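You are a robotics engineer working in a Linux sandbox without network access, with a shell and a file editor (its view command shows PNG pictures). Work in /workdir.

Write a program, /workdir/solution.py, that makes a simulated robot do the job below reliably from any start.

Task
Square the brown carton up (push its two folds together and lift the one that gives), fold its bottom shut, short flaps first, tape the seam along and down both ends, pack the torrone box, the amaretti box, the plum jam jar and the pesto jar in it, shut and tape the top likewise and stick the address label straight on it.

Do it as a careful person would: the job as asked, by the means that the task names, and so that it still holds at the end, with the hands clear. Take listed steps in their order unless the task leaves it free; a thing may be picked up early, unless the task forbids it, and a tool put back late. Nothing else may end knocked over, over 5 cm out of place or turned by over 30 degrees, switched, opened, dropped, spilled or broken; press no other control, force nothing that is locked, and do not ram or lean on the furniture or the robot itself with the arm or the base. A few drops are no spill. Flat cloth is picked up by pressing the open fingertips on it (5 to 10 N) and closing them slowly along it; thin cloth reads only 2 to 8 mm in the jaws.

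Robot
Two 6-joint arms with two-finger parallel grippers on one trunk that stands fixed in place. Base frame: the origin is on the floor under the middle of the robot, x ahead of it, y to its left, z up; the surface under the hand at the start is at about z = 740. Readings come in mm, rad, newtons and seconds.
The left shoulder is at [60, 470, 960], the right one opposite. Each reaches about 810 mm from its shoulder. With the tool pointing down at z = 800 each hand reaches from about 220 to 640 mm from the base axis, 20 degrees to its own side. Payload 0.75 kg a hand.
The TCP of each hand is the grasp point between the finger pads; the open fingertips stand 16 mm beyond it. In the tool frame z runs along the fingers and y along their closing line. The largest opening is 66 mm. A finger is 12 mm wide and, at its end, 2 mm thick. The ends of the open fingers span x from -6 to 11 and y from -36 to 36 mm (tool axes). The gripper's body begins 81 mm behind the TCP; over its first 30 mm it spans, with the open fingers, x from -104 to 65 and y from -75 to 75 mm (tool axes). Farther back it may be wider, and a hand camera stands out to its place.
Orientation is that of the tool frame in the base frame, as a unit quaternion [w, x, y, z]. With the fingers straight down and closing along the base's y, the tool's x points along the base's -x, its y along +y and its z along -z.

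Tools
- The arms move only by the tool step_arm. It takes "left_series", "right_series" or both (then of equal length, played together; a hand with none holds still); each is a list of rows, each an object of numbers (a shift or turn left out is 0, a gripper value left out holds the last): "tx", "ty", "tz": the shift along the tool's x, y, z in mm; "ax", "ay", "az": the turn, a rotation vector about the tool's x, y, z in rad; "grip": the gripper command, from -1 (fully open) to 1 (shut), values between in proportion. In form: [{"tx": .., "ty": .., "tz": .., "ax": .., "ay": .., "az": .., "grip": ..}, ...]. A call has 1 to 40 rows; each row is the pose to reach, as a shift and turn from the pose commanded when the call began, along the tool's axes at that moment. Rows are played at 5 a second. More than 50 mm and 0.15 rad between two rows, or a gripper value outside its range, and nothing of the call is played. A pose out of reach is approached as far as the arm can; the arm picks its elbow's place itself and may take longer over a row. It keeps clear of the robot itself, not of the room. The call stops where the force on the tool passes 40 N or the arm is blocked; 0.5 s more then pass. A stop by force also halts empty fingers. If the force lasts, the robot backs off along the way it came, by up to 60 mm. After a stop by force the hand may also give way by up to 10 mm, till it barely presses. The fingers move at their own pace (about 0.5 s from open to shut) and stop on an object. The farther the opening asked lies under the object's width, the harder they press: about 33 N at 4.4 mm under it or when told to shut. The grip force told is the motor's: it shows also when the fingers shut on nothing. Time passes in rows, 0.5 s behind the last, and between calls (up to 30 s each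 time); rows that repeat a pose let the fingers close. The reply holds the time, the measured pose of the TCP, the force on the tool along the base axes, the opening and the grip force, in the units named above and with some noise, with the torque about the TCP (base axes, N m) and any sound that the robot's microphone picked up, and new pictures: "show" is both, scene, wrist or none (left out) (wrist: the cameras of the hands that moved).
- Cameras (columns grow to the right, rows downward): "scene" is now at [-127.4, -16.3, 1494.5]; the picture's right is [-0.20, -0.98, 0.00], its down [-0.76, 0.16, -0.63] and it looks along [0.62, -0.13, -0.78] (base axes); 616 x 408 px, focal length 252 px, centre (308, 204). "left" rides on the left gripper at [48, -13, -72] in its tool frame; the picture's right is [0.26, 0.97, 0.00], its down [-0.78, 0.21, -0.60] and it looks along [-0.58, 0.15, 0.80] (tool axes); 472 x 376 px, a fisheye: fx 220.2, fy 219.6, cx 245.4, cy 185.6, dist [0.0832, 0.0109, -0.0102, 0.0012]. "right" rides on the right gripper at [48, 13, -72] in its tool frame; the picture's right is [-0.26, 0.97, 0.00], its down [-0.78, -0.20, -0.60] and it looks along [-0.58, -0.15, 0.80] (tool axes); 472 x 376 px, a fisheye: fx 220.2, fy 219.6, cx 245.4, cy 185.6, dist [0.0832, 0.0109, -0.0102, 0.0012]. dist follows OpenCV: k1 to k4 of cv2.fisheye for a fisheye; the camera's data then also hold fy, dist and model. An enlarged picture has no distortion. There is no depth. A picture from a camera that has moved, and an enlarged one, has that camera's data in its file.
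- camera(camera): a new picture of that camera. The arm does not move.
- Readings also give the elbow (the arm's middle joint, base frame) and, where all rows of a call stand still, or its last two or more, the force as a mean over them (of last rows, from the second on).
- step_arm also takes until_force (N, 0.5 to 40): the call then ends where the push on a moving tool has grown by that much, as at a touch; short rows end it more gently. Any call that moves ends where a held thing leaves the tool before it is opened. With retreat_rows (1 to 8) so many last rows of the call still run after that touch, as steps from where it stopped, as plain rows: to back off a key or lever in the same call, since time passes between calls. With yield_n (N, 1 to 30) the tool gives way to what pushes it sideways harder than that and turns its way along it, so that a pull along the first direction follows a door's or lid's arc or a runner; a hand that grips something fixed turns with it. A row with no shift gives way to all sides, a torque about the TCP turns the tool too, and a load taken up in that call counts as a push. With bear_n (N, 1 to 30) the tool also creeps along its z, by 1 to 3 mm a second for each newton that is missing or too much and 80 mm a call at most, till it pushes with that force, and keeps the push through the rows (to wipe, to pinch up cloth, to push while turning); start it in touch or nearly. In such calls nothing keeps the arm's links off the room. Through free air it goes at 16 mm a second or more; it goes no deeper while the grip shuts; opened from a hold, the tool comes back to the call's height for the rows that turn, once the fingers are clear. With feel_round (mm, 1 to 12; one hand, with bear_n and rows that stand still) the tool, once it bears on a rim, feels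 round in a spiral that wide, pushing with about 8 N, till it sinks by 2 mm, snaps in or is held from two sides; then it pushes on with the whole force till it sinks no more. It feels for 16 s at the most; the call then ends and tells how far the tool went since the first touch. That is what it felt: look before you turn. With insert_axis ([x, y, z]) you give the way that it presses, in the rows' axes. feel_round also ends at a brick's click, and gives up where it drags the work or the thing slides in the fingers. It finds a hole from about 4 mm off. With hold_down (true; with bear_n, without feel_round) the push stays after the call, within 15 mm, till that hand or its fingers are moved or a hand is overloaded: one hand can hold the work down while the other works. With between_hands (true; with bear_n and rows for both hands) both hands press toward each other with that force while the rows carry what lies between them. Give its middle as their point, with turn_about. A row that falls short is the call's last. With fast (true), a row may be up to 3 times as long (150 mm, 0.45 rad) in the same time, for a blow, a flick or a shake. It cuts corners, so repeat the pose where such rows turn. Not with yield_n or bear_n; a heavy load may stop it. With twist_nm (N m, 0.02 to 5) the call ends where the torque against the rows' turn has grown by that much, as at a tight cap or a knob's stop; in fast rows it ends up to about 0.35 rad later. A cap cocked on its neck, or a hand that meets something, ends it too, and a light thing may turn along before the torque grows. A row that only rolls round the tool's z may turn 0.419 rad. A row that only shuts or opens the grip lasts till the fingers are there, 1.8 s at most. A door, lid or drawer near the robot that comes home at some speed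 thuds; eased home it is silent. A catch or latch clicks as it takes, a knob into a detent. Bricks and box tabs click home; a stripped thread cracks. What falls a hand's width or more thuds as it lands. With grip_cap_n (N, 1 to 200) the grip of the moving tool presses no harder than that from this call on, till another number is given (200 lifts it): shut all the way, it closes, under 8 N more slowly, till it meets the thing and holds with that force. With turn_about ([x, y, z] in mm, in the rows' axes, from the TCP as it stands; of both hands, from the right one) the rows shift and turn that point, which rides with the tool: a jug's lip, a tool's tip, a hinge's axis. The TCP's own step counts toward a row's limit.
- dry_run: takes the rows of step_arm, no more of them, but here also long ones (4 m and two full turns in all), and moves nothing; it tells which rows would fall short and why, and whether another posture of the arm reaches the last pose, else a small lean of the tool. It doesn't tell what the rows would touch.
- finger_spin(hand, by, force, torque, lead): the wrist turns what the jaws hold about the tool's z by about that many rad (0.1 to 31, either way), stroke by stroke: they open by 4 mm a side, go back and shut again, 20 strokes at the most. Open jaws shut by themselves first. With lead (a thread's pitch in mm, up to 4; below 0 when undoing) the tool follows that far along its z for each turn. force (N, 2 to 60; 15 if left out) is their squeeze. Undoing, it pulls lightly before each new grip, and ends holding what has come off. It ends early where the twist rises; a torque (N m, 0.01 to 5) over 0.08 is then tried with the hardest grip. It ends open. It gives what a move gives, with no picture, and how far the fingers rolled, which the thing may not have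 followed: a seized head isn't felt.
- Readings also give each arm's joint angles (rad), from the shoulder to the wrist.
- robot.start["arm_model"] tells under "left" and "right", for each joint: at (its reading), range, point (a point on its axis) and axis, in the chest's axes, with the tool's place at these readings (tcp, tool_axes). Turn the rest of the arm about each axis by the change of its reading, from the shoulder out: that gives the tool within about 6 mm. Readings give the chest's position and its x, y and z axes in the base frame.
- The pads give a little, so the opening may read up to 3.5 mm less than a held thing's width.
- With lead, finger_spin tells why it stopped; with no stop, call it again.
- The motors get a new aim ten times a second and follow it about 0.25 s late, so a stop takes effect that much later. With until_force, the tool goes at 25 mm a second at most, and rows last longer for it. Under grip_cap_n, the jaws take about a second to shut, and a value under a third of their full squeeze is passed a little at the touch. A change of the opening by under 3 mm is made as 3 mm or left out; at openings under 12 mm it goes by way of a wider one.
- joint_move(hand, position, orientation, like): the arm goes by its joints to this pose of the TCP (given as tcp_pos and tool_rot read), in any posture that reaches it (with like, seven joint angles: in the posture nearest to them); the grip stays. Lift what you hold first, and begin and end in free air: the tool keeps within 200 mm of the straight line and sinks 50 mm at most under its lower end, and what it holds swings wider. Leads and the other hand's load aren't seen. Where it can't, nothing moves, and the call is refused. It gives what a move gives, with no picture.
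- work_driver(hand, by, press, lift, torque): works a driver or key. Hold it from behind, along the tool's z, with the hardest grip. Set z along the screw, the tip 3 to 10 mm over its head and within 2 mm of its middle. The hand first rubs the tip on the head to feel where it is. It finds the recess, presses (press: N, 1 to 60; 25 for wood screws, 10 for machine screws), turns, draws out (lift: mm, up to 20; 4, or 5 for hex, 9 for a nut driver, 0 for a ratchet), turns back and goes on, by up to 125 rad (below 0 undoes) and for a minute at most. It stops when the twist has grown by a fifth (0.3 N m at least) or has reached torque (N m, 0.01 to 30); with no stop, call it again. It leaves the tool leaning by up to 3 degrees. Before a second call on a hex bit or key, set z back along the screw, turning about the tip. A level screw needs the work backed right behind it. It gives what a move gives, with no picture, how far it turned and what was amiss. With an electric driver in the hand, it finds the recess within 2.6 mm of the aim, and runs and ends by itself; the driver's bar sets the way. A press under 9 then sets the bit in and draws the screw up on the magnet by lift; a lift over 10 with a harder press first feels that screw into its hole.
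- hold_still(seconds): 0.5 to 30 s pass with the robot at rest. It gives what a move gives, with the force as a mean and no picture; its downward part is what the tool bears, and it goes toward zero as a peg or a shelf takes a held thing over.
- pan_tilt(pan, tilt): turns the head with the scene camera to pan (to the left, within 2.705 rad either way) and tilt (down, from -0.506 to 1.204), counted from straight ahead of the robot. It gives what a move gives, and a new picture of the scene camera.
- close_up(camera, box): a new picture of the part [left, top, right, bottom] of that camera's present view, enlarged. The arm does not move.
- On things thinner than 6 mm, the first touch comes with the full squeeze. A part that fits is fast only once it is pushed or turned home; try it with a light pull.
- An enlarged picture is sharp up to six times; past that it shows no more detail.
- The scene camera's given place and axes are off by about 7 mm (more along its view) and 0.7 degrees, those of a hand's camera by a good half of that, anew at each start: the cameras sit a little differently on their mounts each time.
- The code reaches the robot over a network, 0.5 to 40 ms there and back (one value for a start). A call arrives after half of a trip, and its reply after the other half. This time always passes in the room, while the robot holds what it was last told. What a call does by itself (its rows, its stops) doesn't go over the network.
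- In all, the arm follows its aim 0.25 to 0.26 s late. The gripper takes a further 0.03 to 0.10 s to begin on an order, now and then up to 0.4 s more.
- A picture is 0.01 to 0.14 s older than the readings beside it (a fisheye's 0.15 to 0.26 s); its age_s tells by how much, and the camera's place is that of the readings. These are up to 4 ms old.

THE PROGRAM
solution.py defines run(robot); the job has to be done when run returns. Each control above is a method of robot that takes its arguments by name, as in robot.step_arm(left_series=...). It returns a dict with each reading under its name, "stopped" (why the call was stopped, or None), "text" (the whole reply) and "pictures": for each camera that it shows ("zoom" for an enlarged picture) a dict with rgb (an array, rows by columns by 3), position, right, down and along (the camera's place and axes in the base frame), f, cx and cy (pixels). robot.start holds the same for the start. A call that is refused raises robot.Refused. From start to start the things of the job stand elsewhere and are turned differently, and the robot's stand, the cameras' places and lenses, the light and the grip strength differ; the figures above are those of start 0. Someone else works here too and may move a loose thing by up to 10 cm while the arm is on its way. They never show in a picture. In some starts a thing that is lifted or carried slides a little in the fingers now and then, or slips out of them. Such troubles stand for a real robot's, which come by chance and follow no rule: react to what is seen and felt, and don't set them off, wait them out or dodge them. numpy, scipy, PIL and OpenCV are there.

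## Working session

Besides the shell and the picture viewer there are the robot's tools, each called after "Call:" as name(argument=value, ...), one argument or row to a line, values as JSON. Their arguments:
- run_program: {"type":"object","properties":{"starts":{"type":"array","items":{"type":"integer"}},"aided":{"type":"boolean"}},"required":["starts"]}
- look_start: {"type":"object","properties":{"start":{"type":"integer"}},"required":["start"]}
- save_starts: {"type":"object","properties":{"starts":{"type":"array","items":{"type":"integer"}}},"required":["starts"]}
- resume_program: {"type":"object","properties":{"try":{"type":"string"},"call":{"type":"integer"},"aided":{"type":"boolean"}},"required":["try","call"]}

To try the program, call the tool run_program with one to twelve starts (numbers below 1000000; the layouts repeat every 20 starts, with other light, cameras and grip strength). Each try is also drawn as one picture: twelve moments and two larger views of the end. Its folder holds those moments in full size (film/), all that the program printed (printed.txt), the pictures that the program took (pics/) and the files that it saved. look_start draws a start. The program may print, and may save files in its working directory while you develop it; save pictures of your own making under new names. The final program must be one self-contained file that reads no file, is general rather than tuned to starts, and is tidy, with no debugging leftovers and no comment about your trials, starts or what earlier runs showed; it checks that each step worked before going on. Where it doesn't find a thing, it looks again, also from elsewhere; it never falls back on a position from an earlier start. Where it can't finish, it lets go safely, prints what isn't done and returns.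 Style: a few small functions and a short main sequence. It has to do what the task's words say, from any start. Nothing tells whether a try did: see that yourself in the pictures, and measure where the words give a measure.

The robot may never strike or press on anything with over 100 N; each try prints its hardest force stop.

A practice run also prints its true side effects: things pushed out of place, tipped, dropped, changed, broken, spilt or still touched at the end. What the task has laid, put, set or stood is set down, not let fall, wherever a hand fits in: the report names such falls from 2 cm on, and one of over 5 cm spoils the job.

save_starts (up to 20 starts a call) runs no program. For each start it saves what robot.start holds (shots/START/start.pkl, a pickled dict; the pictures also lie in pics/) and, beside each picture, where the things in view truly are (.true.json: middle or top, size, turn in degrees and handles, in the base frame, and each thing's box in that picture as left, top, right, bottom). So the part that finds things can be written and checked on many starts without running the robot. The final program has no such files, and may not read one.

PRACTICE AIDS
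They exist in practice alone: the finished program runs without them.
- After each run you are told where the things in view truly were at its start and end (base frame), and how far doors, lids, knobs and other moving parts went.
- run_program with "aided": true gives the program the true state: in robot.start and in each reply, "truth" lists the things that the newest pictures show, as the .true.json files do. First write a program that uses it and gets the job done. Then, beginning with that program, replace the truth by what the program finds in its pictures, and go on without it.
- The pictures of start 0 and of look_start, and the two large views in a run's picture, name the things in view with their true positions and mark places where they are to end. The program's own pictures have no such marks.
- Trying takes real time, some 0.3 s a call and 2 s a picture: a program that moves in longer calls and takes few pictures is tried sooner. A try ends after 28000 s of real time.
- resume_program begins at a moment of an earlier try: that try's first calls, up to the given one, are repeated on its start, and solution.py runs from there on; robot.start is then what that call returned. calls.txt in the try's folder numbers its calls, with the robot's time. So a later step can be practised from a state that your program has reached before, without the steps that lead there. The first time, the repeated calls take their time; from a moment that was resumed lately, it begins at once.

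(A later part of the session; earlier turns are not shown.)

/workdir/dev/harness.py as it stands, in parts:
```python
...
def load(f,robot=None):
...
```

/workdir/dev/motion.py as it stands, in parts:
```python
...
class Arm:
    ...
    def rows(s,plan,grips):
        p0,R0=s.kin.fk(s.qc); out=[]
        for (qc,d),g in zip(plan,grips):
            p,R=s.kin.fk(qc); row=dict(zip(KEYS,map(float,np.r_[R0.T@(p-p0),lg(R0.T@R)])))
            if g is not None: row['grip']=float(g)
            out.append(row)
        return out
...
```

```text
truly, at the end (base frame, mm): brown carton middle [410.0, -147.0, 797.0], turned -57.0 degrees; address label middle [381.0, -173.0, 855.0], turned -147.0 degrees; brown carton right top flap middle [384.0, -259.0, 848.0], turned to 92.3 degrees (shut 90.0, open 0.0); brown carton right wall middle [407.0, -292.0, 797.0], turned to 87.6 degrees (shut 90.0, open 0.0); red tape gun middle [403.0, -612.0, 769.0], turned 6.0 degrees; brown carton back top flap middle [311.0, -219.0, 853.0], turned to 90.2 degrees (shut 90.0, open 0.0); brown carton back wall middle [277.0, -241.0, 797.0], turned to 92.4 degrees (shut 90.0, open 0.0); brown carton front top flap middle [376.0, -169.0, 853.0], turned to 90.3 degrees (shut 90.0, open 0.0); leaflet middle [711.0, -356.0, 873.0], turned -92.0 degrees; brown carton left top flap middle [303.0, -129.0, 849.0], turned to 90.0 degrees (shut 90.0, open 0.0)
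truly, parts that move: brown carton left wall turns from 90 (shut) to 0 (open) degrees: 2 at the start, 2 to 135 on the way, 87.6 at the end; brown carton back wall turns from 90 (shut) to 0 (open) degrees: 178 at the start, 45 to 178 on the way, 92.4 at the end; brown carton front top flap turns from 90 (shut) to 0 (open) degrees: 0 at the start, -102.8 to 90.3 on the way, 90.3 at the end; brown carton left top flap turns from 90 (shut) to 0 (open) degrees: 0 at the start, -106.3 to 143.8 on the way, 90 at the end; brown carton back top flap turns from 90 (shut) to 0 (open) degrees: 0 at the start, -103.6 to 90.3 on the way, 90.2 at the end; brown carton front bottom flap turns from 90 (shut) to 0 (open) degrees: 0 at the start, -0.2 to 90.5 on the way, 90 at the end; brown carton left bottom flap turns from 90 (shut) to 0 (open) degrees: 0 at the start, 0 to 160.3 on the way, 89.7 at the end; brown carton back bottom flap turns from 90 (shut) to 0 (open) degrees: 0 at the start, -0.4 to 90.6 on the way, 90 at the end
The carton is packed, taped and labelled.

start 292: the program ran to its end; ended at 1226 s after 873 calls; force stops 0; side effects: none; picture: runs/116_start292/film.png
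truly, at the start (base frame, mm): torrone box middle [420.0, 95.0, 755.0], turned -84.0 degrees; brown carton inside top [376.0, -154.0, 823.0], turned -68.0 degrees; amaretti box middle [507.0, 107.0, 758.0], turned -74.0 degrees; plum jam jar middle [306.0, 66.0, 770.0], turned -82.0 degrees; pesto jar middle [366.0, 247.0, 770.0], turned -75.0 degrees; address label middle [626.0, 69.0, 815.0], turned -89.0 degrees; brown carton left bottom flap middle [323.0, -138.0, 748.0], turned to 0.0 degrees (shut 90.0, open 0.0); brown carton front bottom flap middle [333.0, -172.0, 742.0], turned to 0.0 degrees (shut 90.0, open 0.0); brown carton left wall middle [409.0, -103.0, 748.0], turned to 2.0 degrees (shut 90.0, open 0.0); brown carton back bottom flap middle [393.0, -320.0, 751.0], turned to 0.0 degrees (shut 90.0, open 0.0); brown carton back wall middle [483.0, -284.0, 751.0], turned to 178.0 degrees (shut 90.0, open 0.0); brown carton left top flap middle [494.0, -68.0, 748.0], turned to 0.0 degrees (shut 90.0, open 0.0); brown carton front top flap middle [511.0, -99.0, 742.0], turned to 0.0 degrees (shut 90.0, open 0.0); brown carton back top flap middle [572.0, -247.0, 751.0], turned to 0.0 degrees (shut 90.0, open 0.0)
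truly, at the end (base frame, mm): brown carton middle [433.0, -151.0, 797.0], turned -58.0 degrees; address label middle [398.0, -177.0, 855.0], turned -149.0 degrees; red tape gun middle [441.0, -509.0, 769.0], turned 16.0 degrees; brown carton right top flap middle [405.0, -263.0, 848.0], turned to 92.3 degrees (shut 90.0, open 0.0); brown carton right wall middle [428.0, -296.0, 797.0], turned to 87.6 degrees (shut 90.0, open 0.0); brown carton back top flap middle [333.0, -223.0, 853.0], turned to 90.2 degrees (shut 90.0, open 0.0); brown carton back wall middle [299.0, -244.0, 797.0], turned to 92.4 degrees (shut 90.0, open 0.0); brown carton front top flap middle [399.0, -173.0, 853.0], turned to 90.3 degrees (shut 90.0, open 0.0); brown carton left top flap middle [326.0, -133.0, 849.0], turned to 90.0 degrees (shut 90.0, open 0.0)
truly, parts that move: brown carton left bottom flap turns from 90 (shut) to 0 (open) degrees: 0 at the start, 0 to 163.7 on the way, 89.7 at the end; brown carton front bottom flap turns from 90 (shut) to 0 (open) degrees: 0 at the start, 0 to 90.5 on the way, 90 at the end; brown carton left wall turns from 90 (shut) to 0 (open) degrees: 2 at the start, 2 to 135 on the way, 87.6 at the end; brown carton back bottom flap turns from 90 (shut) to 0 (open) degrees: 0 at the start, 0 to 90.5 on the way, 90 at the end; brown carton back wall turns from 90 (shut) to 0 (open) degrees: 178 at the start, 45 to 178 on the way, 92.4 at the end; brown carton left top flap turns from 90 (shut) to 0 (open) degrees: 0 at the start, -108.4 to 143.7 on the way, 90 at the end; brown carton front top flap turns from 90 (shut) to 0 (open) degrees: 0 at the start, -107.6 to 90.3 on the way, 90.3 at the end; brown carton back top flap turns from 90 (shut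) to 0 (open) degrees: 0 at the start, -105.5 to 90.3 on the way, 90.2 at the end
The carton is packed, taped and labelled.

start 293: the program ran to its end; ended at 1258 s after 905 calls; force stops 0; side effects: none; picture: runs/116_start293/film.png
truly, at the start (base frame, mm): brown carton middle [339.0, -158.0, 742.0], turned -62.0 degrees; torrone box middle [405.0, 184.0, 755.0], turned 159.0 degrees; brown carton inside top [295.0, -181.0, 823.0], turned -62.0 degrees; amaretti box middle [462.0, 63.0, 758.0], turned -50.0 degrees; plum jam jar middle [272.0, 34.0, 770.0], turned -87.0 degrees; pesto jar middle [263.0, 126.0, 770.0], turned -68.0 degrees; address label middle [577.0, 69.0, 815.0], turned -84.0 degrees; brown carton back wall middle [414.0, -299.0, 751.0], turned to 178.0 degrees (shut 90.0, open 0.0); brown carton back top flap middle [499.0, -254.0, 751.0], turned to 0.0 degrees (shut 90.0, open 0.0); brown carton left top flap middle [404.0, -83.0, 748.0], turned to 0.0 degrees (shut 90.0, open 0.0); brown carton back bottom flap middle [329.0, -344.0, 751.0], turned to 0.0 degrees (shut 90.0, open 0.0); brown carton left wall middle [322.0, -127.0, 748.0], turned to 2.0 degrees (shut 90.0, open 0.0); brown carton front top flap middle [424.0, -113.0, 742.0], turned to 0.0 degrees (shut 90.0, open 0.0); brown carton front bottom flap middle [254.0, -203.0, 742.0], turned to 0.0 degrees (shut 90.0, open 0.0); label feeder middle [603.0, 72.0, 777.0], turned -84.0 degrees; red tape gun middle [414.0, -512.0, 769.0], turned 29.0 degrees
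truly, at the end (base frame, mm): brown carton middle [403.0, -147.0, 797.0], turned -58.0 degrees; torrone box middle [375.0, -264.0, 762.0], turned -154.0 degrees; address label middle [369.0, -171.0, 855.0], turned -148.0 degrees; red tape gun middle [415.0, -511.0, 769.0], turned 28.0 degrees; brown carton right top flap middle [374.0, -258.0, 848.0], turned to 92.2 degrees (shut 90.0, open 0.0); brown carton right wall middle [397.0, -292.0, 797.0], turned to 87.6 degrees (shut 90.0, open 0.0); brown carton back top flap middle [302.0, -217.0, 853.0], turned to 90.2 degrees (shut 90.0, open 0.0); brown carton front top flap middle [368.0, -168.0, 853.0], turned to 90.3 degrees (shut 90.0, open 0.0); brown carton back wall middle [267.0, -238.0, 797.0], turned to 92.4 degrees (shut 90.0, open 0.0); brown carton left top flap middle [296.0, -127.0, 849.0], turned to 90.0 degrees (shut 90.0, open 0.0)
truly, parts that move: brown carton back wall turns from 90 (shut) to 0 (open) degrees: 178 at the start, 45 to 178 on the way, 92.4 at the end; brown carton back top flap turns from 90 (shut) to 0 (open) degrees: 0 at the start, -103.6 to 90.4 on the way, 90.2 at the end; brown carton left top flap turns from 90 (shut) to 0 (open) degrees: 0 at the start, -112.9 to 143.6 on the way, 90 at the end; brown carton back bottom flap turns from 90 (shut) to 0 (open) degrees: 0 at the start, 0 to 90.5 on the way, 90 at the end; brown carton left wall turns from 90 (shut) to 0 (open) degrees: 2 at the start, 2 to 135 on the way, 87.6 at the end; brown carton front top flap turns from 90 (shut) to 0 (open) degrees: 0 at the start, -109.8 to 90.3 on the way, 90.3 at the end; brown carton front bottom flap turns from 90 (shut) to 0 (open) degrees: 0 at the start, 0 to 90.6 on the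 way, 90 at the end; brown carton left bottom flap turns from 90 (shut) to 0 (open) degrees: 0 at the start, 0 to 165.9 on the way, 89.7 at the end
The carton is packed, taped and labelled.

start 294: the program ran to its end; ended at 1269 s after 897 calls; force stops 0; side effects: none; picture: runs/116_start294/film.png
truly, at the start (base frame, mm): brown carton middle [395.0, -20.0, 742.0], turned -90.0 degrees; torrone box middle [360.0, 195.0, 755.0], turned -89.0 degrees; brown carton inside top [345.0, -20.0, 823.0], turned -90.0 degrees; amaretti box middle [443.0, 190.0, 758.0], turned -89.0 degrees; plum jam jar middle [271.0, 140.0, 770.0], turned -75.0 degrees; pesto jar middle [370.0, 320.0, 770.0], turned 120.0 degrees; address label middle [555.0, 190.0, 815.0], turned -90.0 degrees; brown carton left bottom flap middle [303.0, 15.0, 748.0], turned to 0.0 degrees (shut 90.0, open 0.0); brown carton front bottom flap middle [299.0, -20.0, 742.0], turned to 0.0 degrees (shut 90.0, open 0.0); brown carton left wall middle [395.0, 15.0, 748.0], turned to 2.0 degrees (shut 90.0, open 0.0); brown carton back bottom flap middle [299.0, -180.0, 751.0], turned to 0.0 degrees (shut 90.0, open 0.0); brown carton back wall middle [395.0, -180.0, 751.0], turned to 178.0 degrees (shut 90.0, open 0.0); brown carton left top flap middle [487.0, 15.0, 748.0], turned to 0.0 degrees (shut 90.0, open 0.0); brown carton front top flap middle [491.0, -20.0, 742.0], turned to 0.0 degrees (shut 90.0, open 0.0); brown carton back top flap middle [491.0, -180.0, 751.0], turned to 0.0 degrees (shut 90.0, open 0.0); label feeder middle [581.0, 190.0, 777.0], turned -90.0 degrees
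truly, at the end (base frame, mm): brown carton middle [407.0, 15.0, 797.0], turned -88.0 degrees; address label middle [366.0, 4.0, 855.0], turned -179.0 degrees; red tape gun middle [420.0, -394.0, 769.0], turned 9.0 degrees; label feeder middle [581.0, 190.0, 777.0], turned -90.0 degrees; brown carton left top flap middle [325.0, 86.0, 849.0], turned to 90.0 degrees (shut 90.0, open 0.0); brown carton right wall middle [328.0, -107.0, 797.0], turned to 87.6 degrees (shut 90.0, open 0.0)
truly, parts that move: brown carton left bottom flap turns from 90 (shut) to 0 (open) degrees: 0 at the start, 0 to 164.3 on the way, 89.7 at the end; brown carton front bottom flap turns from 90 (shut) to 0 (open) degrees: 0 at the start, 0 to 90.5 on the way, 90 at the end; brown carton left wall turns from 90 (shut) to 0 (open) degrees: 2 at the start, 2 to 135 on the way, 87.6 at the end; brown carton back bottom flap turns from 90 (shut) to 0 (open) degrees: 0 at the start, 0 to 90.5 on the way, 90 at the end; brown carton back wall turns from 90 (shut) to 0 (open) degrees: 178 at the start, 45 to 178 on the way, 92.4 at the end; brown carton left top flap turns from 90 (shut) to 0 (open) degrees: 0 at the start, -110 to 143.8 on the way, 90 at the end; brown carton front top flap turns from 90 (shut) to 0 (open) degrees: 0 at the start, -105.2 to 90.3 on the way, 90.3 at the end; brown carton back top flap turns from 90 (shut) to 0 (open) degrees: 0 at the start, -103.7 to 90.3 on the way, 90.2 at the end
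The carton is packed, taped and labelled.

start 295: the program ran to its end; ended at 1199 s after 859 calls; force stops 0; side effects: none; picture: runs/116_start295/film.png
truly, at the start (base frame, mm): brown carton middle [424.0, -119.0, 742.0], turned -94.0 degrees; torrone box middle [618.0, 194.0, 755.0], turned -11.0 degrees; brown carton inside top [374.0, -116.0, 823.0], turned -94.0 degrees; amaretti box middle [468.0, 131.0, 758.0], turned -84.0 degrees; plum jam jar middle [358.0, 101.0, 770.0], turned -87.0 degrees; pesto jar middle [365.0, 257.0, 770.0], turned -32.0 degrees; address label middle [592.0, 60.0, 815.0], turned -103.0 degrees; brown carton left bottom flap middle [334.0, -78.0, 748.0], turned to 0.0 degrees (shut 90.0, open 0.0); brown carton front bottom flap middle [328.0, -112.0, 742.0], turned to 0.0 degrees (shut 90.0, open 0.0); brown carton left wall middle [426.0, -84.0, 748.0], turned to 2.0 degrees (shut 90.0, open 0.0); brown carton back bottom flap middle [316.0, -272.0, 751.0], turned to 0.0 degrees (shut 90.0, open 0.0); label feeder middle [617.0, 55.0, 777.0], turned -103.0 degrees; brown carton back wall middle [412.0, -279.0, 751.0], turned to 178.0 degrees (shut 90.0, open 0.0); brown carton left top flap middle [519.0, -91.0, 748.0], turned to 0.0 degrees (shut 90.0, open 0.0); brown carton front top flap middle [520.0, -126.0, 742.0], turned to 0.0 degrees (shut 90.0, open 0.0); brown carton back top flap middle [508.0, -286.0, 751.0], turned to 0.0 degrees (shut 90.0, open 0.0)
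truly, at the end (base frame, mm): brown carton middle [435.0, -151.0, 797.0], turned -57.0 degrees; address label middle [402.0, -179.0, 855.0], turned -148.0 degrees; brown carton right top flap middle [408.0, -263.0, 848.0], turned to 92.3 degrees (shut 90.0, open 0.0); red tape gun middle [450.0, -467.0, 769.0], turned 8.0 degrees; brown carton right wall middle [431.0, -296.0, 797.0], turned to 87.6 degrees (shut 90.0, open 0.0); brown carton back top flap middle [335.0, -222.0, 853.0], turned to 90.2 degrees (shut 90.0, open 0.0); brown carton back wall middle [301.0, -244.0, 797.0], turned to 92.4 degrees (shut 90.0, open 0.0); brown carton front top flap middle [401.0, -173.0, 853.0], turned to 90.3 degrees (shut 90.0, open 0.0); brown carton left top flap middle [328.0, -133.0, 849.0], turned to 90.0 degrees (shut 90.0, open 0.0)
truly, parts that move: brown carton left bottom flap turns from 90 (shut) to 0 (open) degrees: 0 at the start, 0 to 165.3 on the way, 89.7 at the end; brown carton front bottom flap turns from 90 (shut) to 0 (open) degrees: 0 at the start, -1.3 to 90.6 on the way, 90 at the end; brown carton left wall turns from 90 (shut) to 0 (open) degrees: 2 at the start, 2 to 135 on the way, 87.6 at the end; brown carton back bottom flap turns from 90 (shut) to 0 (open) degrees: 0 at the start, -1.2 to 90.6 on the way, 90 at the end; brown carton back wall turns from 90 (shut) to 0 (open) degrees: 178 at the start, 45 to 178 on the way, 92.4 at the end; brown carton left top flap turns from 90 (shut) to 0 (open) degrees: 0 at the start, -109.2 to 143.7 on the way, 90 at the end; brown carton front top flap turns from 90 (shut) to 0 (open) degrees: 0 at the start, -105.2 to 90.3 on the way, 90.3 at the end; brown carton back top flap turns from 90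 (shut) to 0 (open) degrees: 0 at the start, -106.2 to 90.4 on the way, 90.2 at the end
The carton is packed, taped and labelled.

start 296: the program ran to its end; ended at 1277 s after 912 calls; force stops 0; side effects: none; picture: runs/116_start296/film.png
truly, at the start (base frame, mm): brown carton middle [302.0, -201.0, 742.0], turned -97.0 degrees; torrone box middle [310.0, 45.0, 755.0], turned -89.0 degrees; brown carton inside top [253.0, -195.0, 823.0], turned -97.0 degrees; amaretti box middle [407.0, 106.0, 758.0], turned 63.0 degrees; plum jam jar middle [231.0, 5.0, 770.0], turned -101.0 degrees; pesto jar middle [238.0, 104.0, 770.0], turned -76.0 degrees; address label middle [556.0, 41.0, 815.0], turned -79.0 degrees; brown carton left top flap middle [398.0, -177.0, 748.0], turned to 0.0 degrees (shut 90.0, open 0.0); brown carton left wall middle [306.0, -166.0, 748.0], turned to 2.0 degrees (shut 90.0, open 0.0); brown carton front top flap middle [398.0, -213.0, 742.0], turned to 0.0 degrees (shut 90.0, open 0.0); label feeder middle [581.0, 46.0, 777.0], turned -79.0 degrees; brown carton back top flap middle [378.0, -371.0, 751.0], turned to 0.0 degrees (shut 90.0, open 0.0); brown carton back wall middle [282.0, -359.0, 751.0], turned to 178.0 degrees (shut 90.0, open 0.0); brown carton left bottom flap middle [215.0, -154.0, 748.0], turned to 0.0 degrees (shut 90.0, open 0.0); brown carton front bottom flap middle [206.0, -189.0, 742.0], turned to 0.0 degrees (shut 90.0, open 0.0); brown carton back bottom flap middle [187.0, -347.0, 751.0], turned to 0.0 degrees (shut 90.0, open 0.0)
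truly, at the end (base frame, mm): brown carton middle [403.0, -155.0, 797.0], turned -58.0 degrees; address label middle [376.0, -187.0, 855.0], turned -147.0 degrees; brown carton right top flap middle [375.0, -267.0, 848.0], turned to 92.2 degrees (shut 90.0, open 0.0); red tape gun middle [393.0, -578.0, 769.0], turned 21.0 degrees; brown carton right wall middle [398.0, -300.0, 797.0], turned to 87.8 degrees (shut 90.0, open 0.0); brown carton back top flap middle [302.0, -226.0, 853.0], turned to 89.9 degrees (shut 90.0, open 0.0); brown carton front top flap middle [368.0, -177.0, 853.0], turned to 90.3 degrees (shut 90.0, open 0.0); brown carton back wall middle [268.0, -248.0, 797.0], turned to 92.2 degrees (shut 90.0, open 0.0); brown carton left top flap middle [295.0, -136.0, 849.0], turned to 90.0 degrees (shut 90.0, open 0.0); leaflet middle [716.0, -300.0, 873.0], turned -94.0 degrees
truly, parts that move: brown carton left top flap turns from 90 (shut) to 0 (open) degrees: 0 at the start, -107.1 to 143.6 on the way, 90 at the end; brown carton left wall turns from 90 (shut) to 0 (open) degrees: 2 at the start, 2 to 135 on the way, 87.8 at the end; brown carton front top flap turns from 90 (shut) to 0 (open) degrees: 0 at the start, -104.5 to 90.3 on the way, 90.3 at the end; brown carton back top flap turns from 90 (shut) to 0 (open) degrees: 0 at the start, -103.6 to 90.4 on the way, 89.9 at the end; brown carton back wall turns from 90 (shut) to 0 (open) degrees: 178 at the start, 45 to 178 on the way, 92.2 at the end; brown carton left bottom flap turns from 90 (shut) to 0 (open) degrees: 0 at the start, 0 to 159.5 on the way, 89.7 at the end; brown carton front bottom flap turns from 90 (shut) to 0 (open) degrees: 0 at the start, -0.1 to 90.5 on the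 way, 90 at the end; brown carton back bottom flap turns from 90 (shut) to 0 (open) degrees: 0 at the start, -0.1 to 90.6 on the way, 90 at the end
The carton is packed, taped and labelled.

start 297: the program ran to its end; ended at 1292 s after 905 calls; force stops 0; side effects: none; picture: runs/116_start297/film.png
truly, at the start (base frame, mm): brown carton middle [345.0, -170.0, 742.0], turned -90.0 degrees; torrone box middle [310.0, 45.0, 755.0], turned -89.0 degrees; brown carton inside top [295.0, -170.0, 823.0], turned -90.0 degrees; amaretti box middle [393.0, 40.0, 758.0], turned -89.0 degrees; plum jam jar middle [223.0, 106.0, 770.0], turned 140.0 degrees; pesto jar middle [308.0, 180.0, 770.0], turned 1.0 degrees; address label middle [505.0, 40.0, 815.0], turned -90.0 degrees; label feeder middle [531.0, 40.0, 777.0], turned -90.0 degrees; brown carton back wall middle [345.0, -330.0, 751.0], turned to 178.0 degrees (shut 90.0, open 0.0); brown carton left wall middle [345.0, -135.0, 748.0], turned to 2.0 degrees (shut 90.0, open 0.0); brown carton front top flap middle [441.0, -170.0, 742.0], turned to 0.0 degrees (shut 90.0, open 0.0); brown carton left top flap middle [437.0, -135.0, 748.0], turned to 0.0 degrees (shut 90.0, open 0.0); brown carton back top flap middle [441.0, -330.0, 751.0], turned to 0.0 degrees (shut 90.0, open 0.0); brown carton front bottom flap middle [249.0, -170.0, 742.0], turned to 0.0 degrees (shut 90.0, open 0.0); brown carton left bottom flap middle [253.0, -135.0, 748.0], turned to 0.0 degrees (shut 90.0, open 0.0); brown carton back bottom flap middle [249.0, -330.0, 751.0], turned to 0.0 degrees (shut 90.0, open 0.0)
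truly, at the end (base frame, mm): brown carton middle [406.0, -157.0, 797.0], turned -58.0 degrees; address label middle [374.0, -182.0, 855.0], turned -148.0 degrees; brown carton right top flap middle [377.0, -268.0, 848.0], turned to 92.3 degrees (shut 90.0, open 0.0); red tape gun middle [371.0, -547.0, 769.0], turned 9.0 degrees; brown carton right wall middle [400.0, -302.0, 797.0], turned to 87.6 degrees (shut 90.0, open 0.0); brown carton back top flap middle [305.0, -227.0, 853.0], turned to 90.1 degrees (shut 90.0, open 0.0); brown carton front top flap middle [372.0, -178.0, 853.0], turned to 90.3 degrees (shut 90.0, open 0.0); brown carton back wall middle [270.0, -249.0, 797.0], turned to 92.4 degrees (shut 90.0, open 0.0); brown carton left top flap middle [299.0, -137.0, 849.0], turned to 90.0 degrees (shut 90.0, open 0.0)
truly, parts that move: brown carton back wall turns from 90 (shut) to 0 (open) degrees: 178 at the start, 45 to 178 on the way, 92.4 at the end; brown carton left wall turns from 90 (shut) to 0 (open) degrees: 2 at the start, 2 to 135 on the way, 87.6 at the end; brown carton front top flap turns from 90 (shut) to 0 (open) degrees: 0 at the start, -103.5 to 90.3 on the way, 90.3 at the end; brown carton left top flap turns from 90 (shut) to 0 (open) degrees: 0 at the start, -109.4 to 143.8 on the way, 90 at the end; brown carton back top flap turns from 90 (shut) to 0 (open) degrees: 0 at the start, -103.8 to 90.3 on the way, 90.1 at the end; brown carton front bottom flap turns from 90 (shut) to 0 (open) degrees: 0 at the start, 0 to 90.5 on the way, 90 at the end; brown carton left bottom flap turns from 90 (shut) to 0 (open) degrees: 0 at the start, 0 to 163 on the way, 89.7 at the end; brown carton back bottom flap turns from 90 (shut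) to 0 (open) degrees: 0 at the start, 0 to 90.5 on the way, 90 at the end
The carton is packed, taped and labelled.

start 298: the program ran to its end; ended at 1281 s after 894 calls; force stops 0; side effects: none; picture: runs/116_start298/film.png
truly, at the start (base frame, mm): brown carton middle [390.0, -112.0, 742.0], turned -67.0 degrees; torrone box middle [409.0, 245.0, 755.0], turned -95.0 degrees; brown carton inside top [345.0, -131.0, 823.0], turned -67.0 degrees; amaretti box middle [524.0, 227.0, 758.0], turned -80.0 degrees; plum jam jar middle [527.0, 104.0, 770.0], turned 20.0 degrees; pesto jar middle [354.0, 94.0, 770.0], turned -74.0 degrees; address label middle [615.0, 177.0, 815.0], turned -96.0 degrees; brown carton left bottom flap middle [292.0, -116.0, 748.0], turned to 0.0 degrees (shut 90.0, open 0.0); brown carton front bottom flap middle [302.0, -149.0, 742.0], turned to 0.0 degrees (shut 90.0, open 0.0); brown carton left wall middle [377.0, -79.0, 748.0], turned to 2.0 degrees (shut 90.0, open 0.0); brown carton left top flap middle [462.0, -43.0, 748.0], turned to 0.0 degrees (shut 90.0, open 0.0); brown carton front top flap middle [479.0, -74.0, 742.0], turned to 0.0 degrees (shut 90.0, open 0.0); brown carton back bottom flap middle [364.0, -297.0, 751.0], turned to 0.0 degrees (shut 90.0, open 0.0); brown carton back wall middle [453.0, -259.0, 751.0], turned to 178.0 degrees (shut 90.0, open 0.0); brown carton back top flap middle [542.0, -221.0, 751.0], turned to 0.0 degrees (shut 90.0, open 0.0); label feeder middle [641.0, 175.0, 777.0], turned -96.0 degrees
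truly, at the end (base frame, mm): brown carton middle [433.0, -153.0, 797.0], turned -57.0 degrees; address label middle [400.0, -179.0, 855.0], turned -148.0 degrees; brown carton right top flap middle [406.0, -264.0, 848.0], turned to 92.2 degrees (shut 90.0, open 0.0); brown carton right wall middle [429.0, -298.0, 797.0], turned to 87.8 degrees (shut 90.0, open 0.0); red tape gun middle [501.0, -440.0, 769.0], turned -2.0 degrees; brown carton back top flap middle [333.0, -224.0, 853.0], turned to 90.2 degrees (shut 90.0, open 0.0); brown carton back wall middle [298.0, -246.0, 797.0], turned to 92.2 degrees (shut 90.0, open 0.0); brown carton front top flap middle [399.0, -175.0, 853.0], turned to 90.3 degrees (shut 90.0, open 0.0); brown carton left top flap middle [326.0, -135.0, 849.0], turned to 90.0 degrees (shut 90.0, open 0.0); brown carton left wall middle [302.0, -101.0, 797.0], turned to 87.8 degrees (shut 90.0, open 0.0)
truly, parts that move: brown carton left bottom flap turns from 90 (shut) to 0 (open) degrees: 0 at the start, 0 to 166.4 on the way, 89.7 at the end; brown carton front bottom flap turns from 90 (shut) to 0 (open) degrees: 0 at the start, 0 to 90.6 on the way, 90 at the end; brown carton left wall turns from 90 (shut) to 0 (open) degrees: 2 at the start, 2 to 135 on the way, 87.8 at the end; brown carton left top flap turns from 90 (shut) to 0 (open) degrees: 0 at the start, -110.3 to 143.5 on the way, 90 at the end; brown carton front top flap turns from 90 (shut) to 0 (open) degrees: 0 at the start, -103.7 to 90.3 on the way, 90.3 at the end; brown carton back bottom flap turns from 90 (shut) to 0 (open) degrees: 0 at the start, 0 to 90.6 on the way, 90 at the end; brown carton back wall turns from 90 (shut) to 0 (open) degrees: 178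 at the start, 45 to 178 on the way, 92.2 at the end; brown carton back top flap turns from 90 (shut) to 0 (open) degrees: 0 at the start, -108.5 to 90.4 on the way, 90.2 at the end
The carton is packed, taped and labelled.

start 299: the program ran to its end; ended at 1256 s after 907 calls; force stops 0; side effects: none; picture: runs/116_start299/film.png
truly, at the start (base frame, mm): brown carton middle [386.0, -151.0, 742.0], turned -124.0 degrees; torrone box middle [296.0, 94.0, 755.0], turned -91.0 degrees; brown carton inside top [345.0, -124.0, 823.0], turned -124.0 degrees; amaretti box middle [393.0, 90.0, 758.0], turned -89.0 degrees; plum jam jar middle [262.0, 219.0, 770.0], turned -55.0 degrees; pesto jar middle [379.0, 220.0, 770.0], turned -88.0 degrees; address label middle [490.0, 82.0, 815.0], turned -77.0 degrees; brown carton left bottom flap middle [329.0, -71.0, 748.0], turned to 0.0 degrees (shut 90.0, open 0.0); brown carton front bottom flap middle [306.0, -98.0, 742.0], turned to 0.0 degrees (shut 90.0, open 0.0); brown carton left wall middle [405.0, -122.0, 748.0], turned to 2.0 degrees (shut 90.0, open 0.0); brown carton back bottom flap middle [217.0, -230.0, 751.0], turned to 0.0 degrees (shut 90.0, open 0.0); brown carton back wall middle [297.0, -284.0, 751.0], turned to 178.0 degrees (shut 90.0, open 0.0); label feeder middle [515.0, 88.0, 777.0], turned -77.0 degrees; brown carton left top flap middle [482.0, -174.0, 748.0], turned to 0.0 degrees (shut 90.0, open 0.0); brown carton front top flap middle [466.0, -205.0, 742.0], turned to 0.0 degrees (shut 90.0, open 0.0); brown carton back top flap middle [377.0, -338.0, 751.0], turned to 0.0 degrees (shut 90.0, open 0.0)
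truly, at the end (base frame, mm): brown carton middle [399.0, -156.0, 797.0], turned -58.0 degrees; address label middle [367.0, -185.0, 855.0], turned -147.0 degrees; brown carton right top flap middle [371.0, -268.0, 848.0], turned to 92.3 degrees (shut 90.0, open 0.0); red tape gun middle [357.0, -534.0, 769.0], turned 0.0 degrees; brown carton right wall middle [394.0, -302.0, 797.0], turned to 87.7 degrees (shut 90.0, open 0.0); brown carton back top flap middle [299.0, -228.0, 853.0], turned to 89.9 degrees (shut 90.0, open 0.0); brown carton front top flap middle [365.0, -178.0, 853.0], turned to 90.3 degrees (shut 90.0, open 0.0); brown carton back wall middle [264.0, -250.0, 797.0], turned to 92.3 degrees (shut 90.0, open 0.0); brown carton left top flap middle [292.0, -138.0, 849.0], turned to 90.1 degrees (shut 90.0, open 0.0)
truly, parts that move: brown carton left bottom flap turns from 90 (shut) to 0 (open) degrees: 0 at the start, 0 to 162.8 on the way, 89.7 at the end; brown carton front bottom flap turns from 90 (shut) to 0 (open) degrees: 0 at the start, 0 to 90.5 on the way, 90 at the end; brown carton left wall turns from 90 (shut) to 0 (open) degrees: 2 at the start, 2 to 135 on the way, 87.7 at the end; brown carton back bottom flap turns from 90 (shut) to 0 (open) degrees: 0 at the start, 0 to 90.6 on the way, 90 at the end; brown carton back wall turns from 90 (shut) to 0 (open) degrees: 178 at the start, 45 to 178 on the way, 92.3 at the end; brown carton left top flap turns from 90 (shut) to 0 (open) degrees: 0 at the start, -110.3 to 143.7 on the way, 90.1 at the end; brown carton front top flap turns from 90 (shut) to 0 (open) degrees: 0 at the start, -108 to 90.3 on the way, 90.3 at the end; brown carton back top flap turns from 90 (shut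) to 0 (open) degrees: 0 at the start, -103.7 to 90.3 on the way, 89.9 at the end
The carton is packed, taped and labelled.
```

```bash
cd /workdir; cat dev/ends.py; python3 dev/ends.py 116; ls runs/116_start293 runs/116_start293/film
```

```text
"""ends.py RUN : montage of each start's end view"""
import sys,glob; from PIL import Image,ImageDraw
R=sorted(glob.glob(f'/workdir/runs/{sys.argv[1]}_*')); T=[]
for d in R:
    im=Image.open(sorted(glob.glob(d+'/film/*.png'))[-1]).convert('RGB'); w,h=im.size
    import json,numpy as np
    Z=sorted(glob.glob(d+'/pics/*_zoom.png'),key=lambda f:int(f.split('/')[-1].split('_')[0]))
    def card(f):
        a=np.asarray(Image.open(f).convert('RGB')).astype(int); return ((a[...,0]-a[...,2]>25)&(a[...,0]<1.6*a[...,1])).mean()
    big=[f for f in Z[-14:] if .16<card(f)]
    f=min(big[-3:],key=card) if big else Z[-1]
    t=Image.open(f).convert('RGB').resize((462,306)); ImageDraw.Draw(t).text((4,4),d.split('start')[-1]+' '+f.split('/')[-1],fill=(255,255,0)); T.append(t)
M=Image.new('RGB',(462*4,306*((len(T)+3)//4)))
for i,t in enumerate(T): M.paste(t,(462*(i%4),306*(i//4)))
M.save('/workdir/v/a.png')
runs/116_start293:
calls.txt
film
film.png
pics
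printed.txt
solution.py

runs/116_start293/film:
00_0s.png
01_34s.png
02_92s.png
03_110s.png
04_172s.png
05_267s.png
06_426s.png
07_534s.png
08_660s.png
09_813s.png
10_1061s.png
11_1258s.png
```

View /workdir/v/a.png

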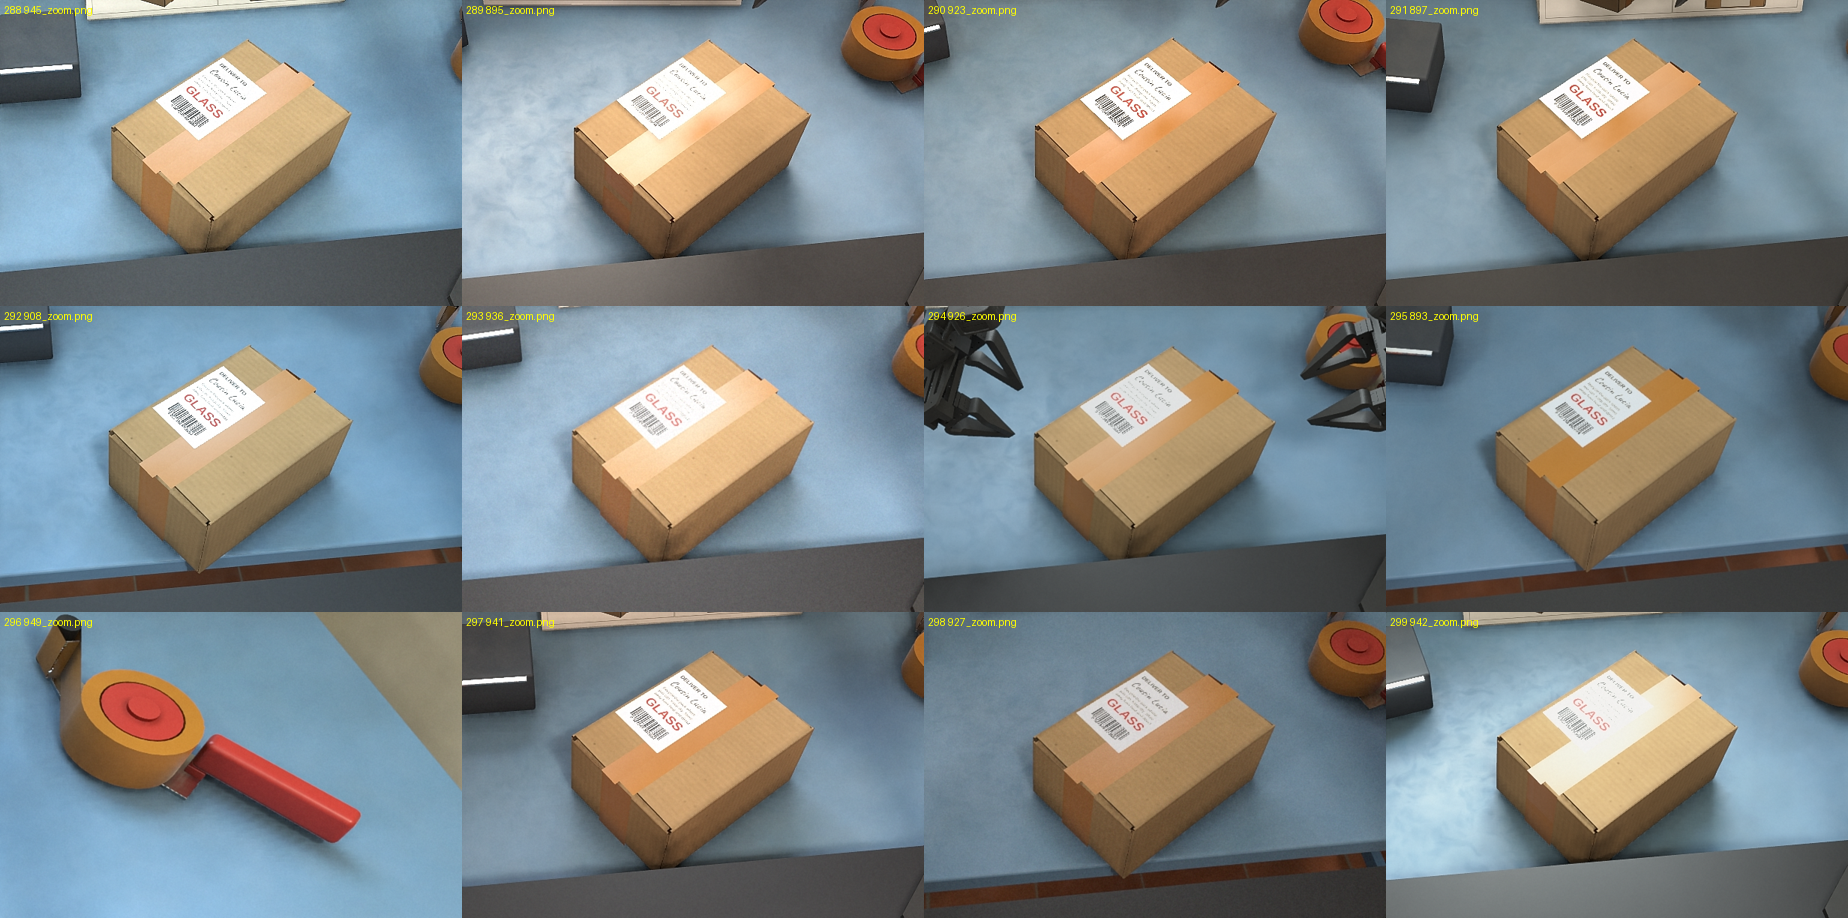

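View /workdir/runs/116_start293/film.png

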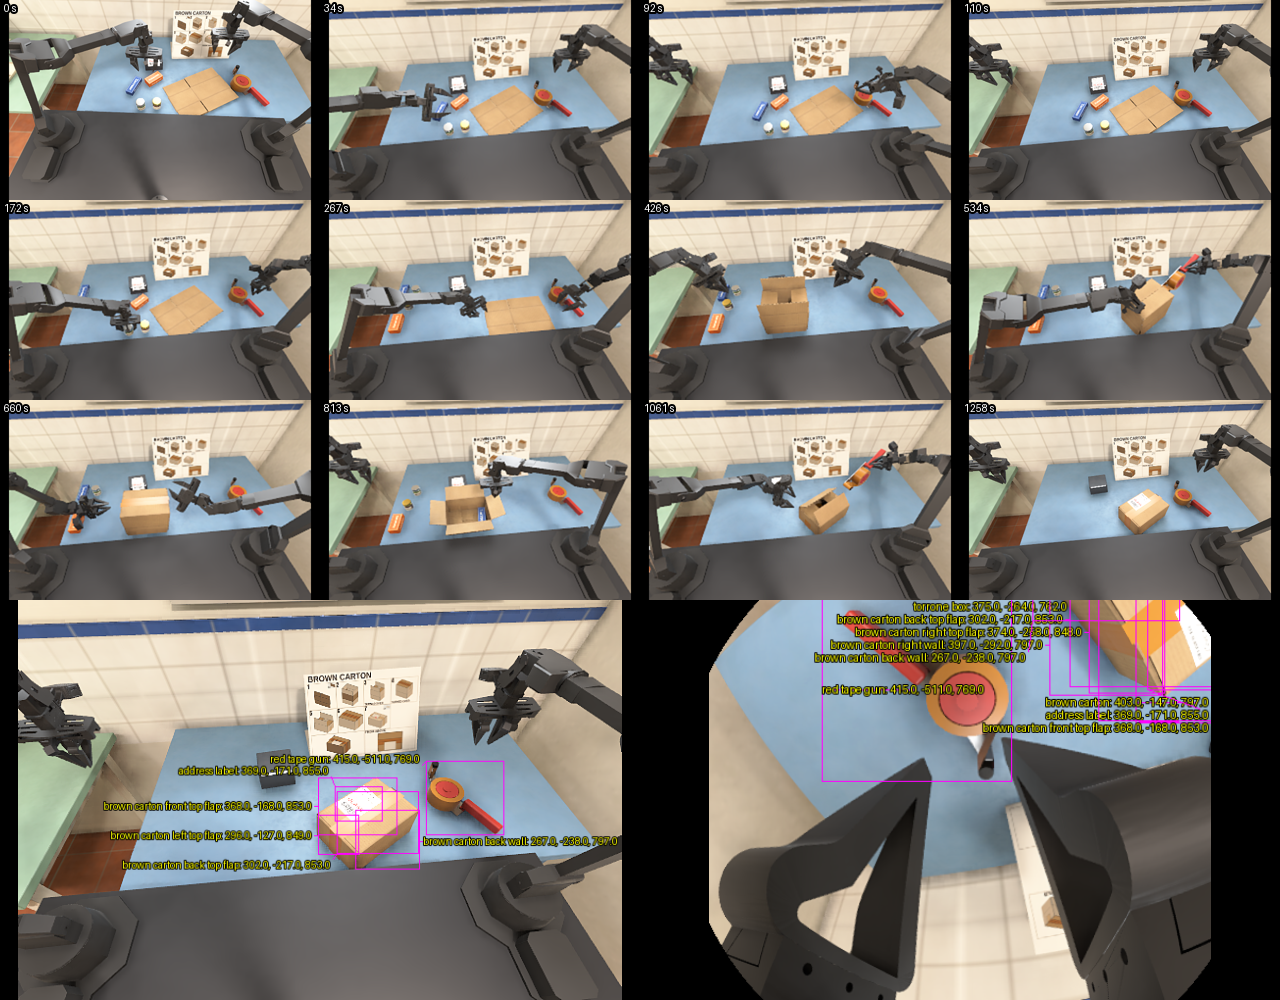

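```bash
cd /workdir; head -5 runs/116_start296/calls.txt | cut -c1-200; ls runs/116_start296/pics | grep -v json | awk -F_ '{print $2}' | sort | uniq -c; ls runs/116_start296/pics | grep right.png | sort -n | tr '\n' ' '; cat dev/calls.py; ls dev
```

```text
1 1.8 s joint_move
2 3.3 s joint_move
3 4.4 s pan_tilt
4 4.4 s camera
5 5.1 s close_up
     36 left.png
     37 right.png
     13 scene.png
    113 zoom.png
000_right.png 057_right.png 060_right.png 064_right.png 069_right.png 072_right.png 076_right.png 079_right.png 083_right.png 087_right.png 091_right.png 094_right.png 098_right.png 123_right.png 126_right.png 139_right.png 398_right.png 403_right.png 424_right.png 427_right.png 439_right.png 458_right.png 475_right.png 486_right.png 499_right.png 793_right.png 799_right.png 820_right.png 825_right.png 835_right.png 854_right.png 870_right.png 881_right.png 893_right.png 953_right.png 958_right.png 970_right.png """calls.py RUN FROM TO [arms] : believed fingertip places, forces and widths after each call"""
import sys; sys.path.insert(0,'/workdir/dev')
from harness import *
from sol import *
run=glob.glob('/workdir/runs/'+sys.argv[1])[0]; a,b=int(sys.argv[2]),int(sys.argv[3]); which=sys.argv[4] if len(sys.argv)>4 else 'lr'
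rig=load(sorted(glob.glob(run+'/shots/*.pkl'))[-1])['rig']
for n,name,kw,d in readlog(run):
    if a<=n<=b:
        out=f"{n} {name[:6]}"
        if 'left_joint angles' in d:
            for arm in rig.arms:
                if arm.name[0] in which and (arm.name+'_series' in kw or kw.get('hand')==arm.name or name=='hold_still' or 'a' in which):
                    arm.read(d); out+=f" {arm.name[0]}{len(kw.get(arm.name+'_series',[]))}{I(arm.pose[:3,3])} F{I(d[arm.name+'_wrist_force'])} w{arm.width:.0f}"
        print(out,'STOP' if d.get('stopped') else '',d.get('sound','') or '')
__pycache__
after.py
air.py
arrive.py
base.py
cal.pkl
calib.py
calls.py
drops.py
droptest.py
ed.py
ends.py
exp_in.py
exp_lay.py
fake.py
farflap.py
fitarm.py
flap2.py
flap3.py
flap4.py
flap5.py
flapdata.py
flaptest.py
fric.py
geo.py
goodsdata.py
goodstest.py
gundata.py
gunerr.py
guns.pkl
guntest.py
guntest2.py
gunx.py
harness.py
heights.py
holdsearch.py
jarcol.py
jardata.py
jarfeat.pkl
jarmask.py
jarmask2.py
jars.pkl
jartest.py
jartest2.py
jartest3.py
jartest4.py
jartest5.py
jartest6.py
jumps.py
kin.py
labelf.py
labeltest.py
lay.py
look.py
looktest.py
lying.py
lying1.py
mask.py
motion.py
moved.py
moved1.py
ov.py
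pics.py
plot.py
r271.py
scan.py
scan2.py
scan3.py
scan4.py
searchtest.py
shove.py
slips.py
sol.py
stress.py
stroke.py
t1.py
t115.py
t2.py
t271.py
t3.py
t4.py
t5.py
t6.py
t7.py
t8.py
tapeprof.py
tapetest.py
tcal.py
tfind.py
vision.py
world.py
worlds20.py
```

```bash
cd /workdir; cat > dev/seams.py <<'E'
"""seams.py RUN : for each start, the right hand's view at each tape check (bottom, top), and the slips in the log"""
import sys,glob,json,numpy as np; from PIL import Image,ImageDraw
R=sorted(glob.glob(f'/workdir/runs/{sys.argv[1]}_*')); T=[]
for d in R:
    P=sorted(glob.glob(d+'/pics/*_right.png'),key=lambda f:int(f.split('/')[-1].split('_')[0]))
    got=[]
    for f in P:
        j=json.load(open(f[:-3]+'json')); pos=j['position']; al=j['along']
        n=int(f.split('/')[-1].split('_')[0])
        if n>300 and al[1]>0.25 and -430<pos[1]<-230 and pos[0]>430: got.append((n,f,pos,al))
    print(d.split('_')[-1],[(n,np.round(p),np.round(a,1)) for n,f,p,a in got])
E
python3 dev/seams.py 116 | cut -c1-420 | head -4; cat dev/slips.py | head -30
```

```text
start288 []
start289 []
start290 []
start291 []
"""packing with slips over the place"""
import sys; sys.path.insert(0,'/workdir/dev')
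from stress import *
def run(robot):
    rig=begin(robot,('107_start208','11')); watch(0); rng=np.random.default_rng(1)
    for k,(name,step,*a) in list(enumerate(sol.job(rig)))[12:18]:
        try:
            if step is pack: low_slip(rig,*a,rng)
            else: sol.insist(rig,step,*a,tries=2)
        except Exception as e:
            say(f'FAIL {k} {repr(e)[:90]} call {rig.robot.n} @'+' '.join(f'{f.name}:{f.lineno}' for f in traceback.extract_tb(e.__traceback__)[1:])); break
        mark(rig,str(k))
    rig.rest(); peek(rig,'packed')
```

```bash
cd /workdir; for n in 475 486 499 870 881 893; do cat runs/116_start296/pics/${n}_right.json | cut -c1-300; echo; done; sed -n 470,480p runs/116_start296/calls.txt; grep -n "def readlog" -A14 dev/harness.py
```

```text
{"position": [83.2, 23.7, 1034.7], "right": [-0.1428, 0.696, -0.7038], "down": [-0.31, 0.6438, 0.6996], "along": [0.9399, 0.318, 0.1239], "f": 220.2, "cx": 245.4, "cy": 185.6, "fy": 219.6, "dist": [0.0832, 0.0109, -0.0102, 0.0012], "model": "fisheye", "age_s": 0.202}

{"position": [412.5, -483.7, 1181.3], "right": [-0.2083, 0.7948, 0.57], "down": [0.3922, -0.466, 0.7931], "along": [0.896, 0.3888, -0.2146], "f": 220.2, "cx": 245.4, "cy": 185.6, "fy": 219.6, "dist": [0.0832, 0.0109, -0.0102, 0.0012], "model": "fisheye", "age_s": 0.195}

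{"position": [425.4, -488.9, 1010.1], "right": [-0.9535, -0.0005, 0.3015], "down": [0.3011, 0.0527, 0.9522], "along": [-0.0165, 0.9986, -0.0501], "f": 220.2, "cx": 245.4, "cy": 185.6, "fy": 219.6, "dist": [0.0832, 0.0109, -0.0102, 0.0012], "model": "fisheye", "age_s": 0.2}

{"position": [86.3, 27.7, 952.8], "right": [-0.1458, 0.7026, -0.6965], "down": [-0.3332, 0.628, 0.7033], "along": [0.9315, 0.3346, 0.1425], "f": 220.2, "cx": 245.4, "cy": 185.6, "fy": 219.6, "dist": [0.0832, 0.0109, -0.0102, 0.0012], "model": "fisheye", "age_s": 0.178}

{"position": [406.4, -484.0, 1100.7], "right": [-0.1976, 0.7879, 0.5832], "down": [0.3764, -0.4883, 0.7873], "along": [0.9052, 0.3751, -0.2001], "f": 220.2, "cx": 245.4, "cy": 185.6, "fy": 219.6, "dist": [0.0832, 0.0109, -0.0102, 0.0012], "model": "fisheye", "age_s": 0.186}

{"position": [417.8, -490.6, 928.0], "right": [-0.9509, 0.0093, 0.3092], "down": [0.3093, 0.0447, 0.9499], "along": [-0.005, 0.999, -0.0453], "f": 220.2, "cx": 245.4, "cy": 185.6, "fy": 219.6, "dist": [0.0832, 0.0109, -0.0102, 0.0012], "model": "fisheye", "age_s": 0.179}

470 645.4 s joint_move
471 647.3 s joint_move
472 649.1 s joint_move
473 651.0 s joint_move
474 653.0 s joint_move
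475 654.8 s joint_move
476 656.6 s joint_move
477 658.4 s joint_move
478 659.3 s joint_move
479 659.3 s close_up
480 660.9 s step_arm
27:def readlog(run):
28-    out=[];f=open(run+'/log.pkl','rb')
29-    while True:
30-        try: out.append(pickle.load(f))
31-        except EOFError: return out
32-class Pack(pickle.Pickler):
33-    def persistent_id(s,o): return 'robot' if isinstance(o,Log) else None
34-    def reducer_override(s,o):
35-        if isinstance(o,sol.Style): return type(None),()
36-        if isinstance(o,sol.Picture): return repic,(o.data,o.pose,o.balance)
37-        return NotImplemented
38-def repic(data,pose,balance): p=sol.Picture(data,np.eye(4),balance); p.pose=pose; return p
39-class Unpack(pickle.Unpickler):
40-    def find_class(s,m,n):
41-        if m=='sol' and not hasattr(sol,n): return sol.Thing
```

```bash
cd /workdir; cat > dev/seams.py <<'E'
"""seams.py RUN : for each start, the head's and the right hand's view at each tape check (bottom, top)"""
import sys,glob,json,numpy as np; from PIL import Image,ImageDraw
R=sorted(glob.glob(f'/workdir/runs/{sys.argv[1]}_*')); rows=[]
num=lambda f:int(f.split('/')[-1].split('_')[0])
for d in R:
    Z=sorted(glob.glob(d+'/pics/*_zoom.png'),key=num); row=[]
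    for f in sorted(glob.glob(d+'/pics/*_right.png'),key=num):
        j=json.load(open(f[:-3]+'json'))
        if num(f)>300 and j['along'][1]>0.95 and j['right'][0]<-0.85:
            z=[g for g in Z if num(g)<num(f)][-1]
            a=Image.open(z).convert('RGB').resize((250,165)); b=Image.open(f).convert('RGB').crop((106,100,386,310)).resize((220,165))
            ImageDraw.Draw(a).text((3,3),d.split('start')[-1]+' '+str(num(f)),fill=(255,255,0)); row+=[a,b]
    print(d.split('_')[-1],len(row)//2); rows.append(row[:2]+row[-2:])
M=Image.new('RGB',(940*2,165*((len(rows)+1)//2)))
for i,row in enumerate(rows):
    x=940*(i%2)
    for t in row: M.paste(t,(x,165*(i//2))); x+=t.size[0]
M.save('/workdir/v/b.png')
E
python3 dev/seams.py 116 | tr '\n' ' '; python3 - <<'E'
from PIL import Image
im=Image.open('/workdir/runs/116_start296/film.png'); im.crop((0,600,1280,1000)).save('/workdir/v/c.png')
E
```

```text
start288 2 start289 2 start290 2 start291 2 start292 2 start293 2 start294 2 start295 2 start296 2 start297 2 start298 2 start299 2 
```

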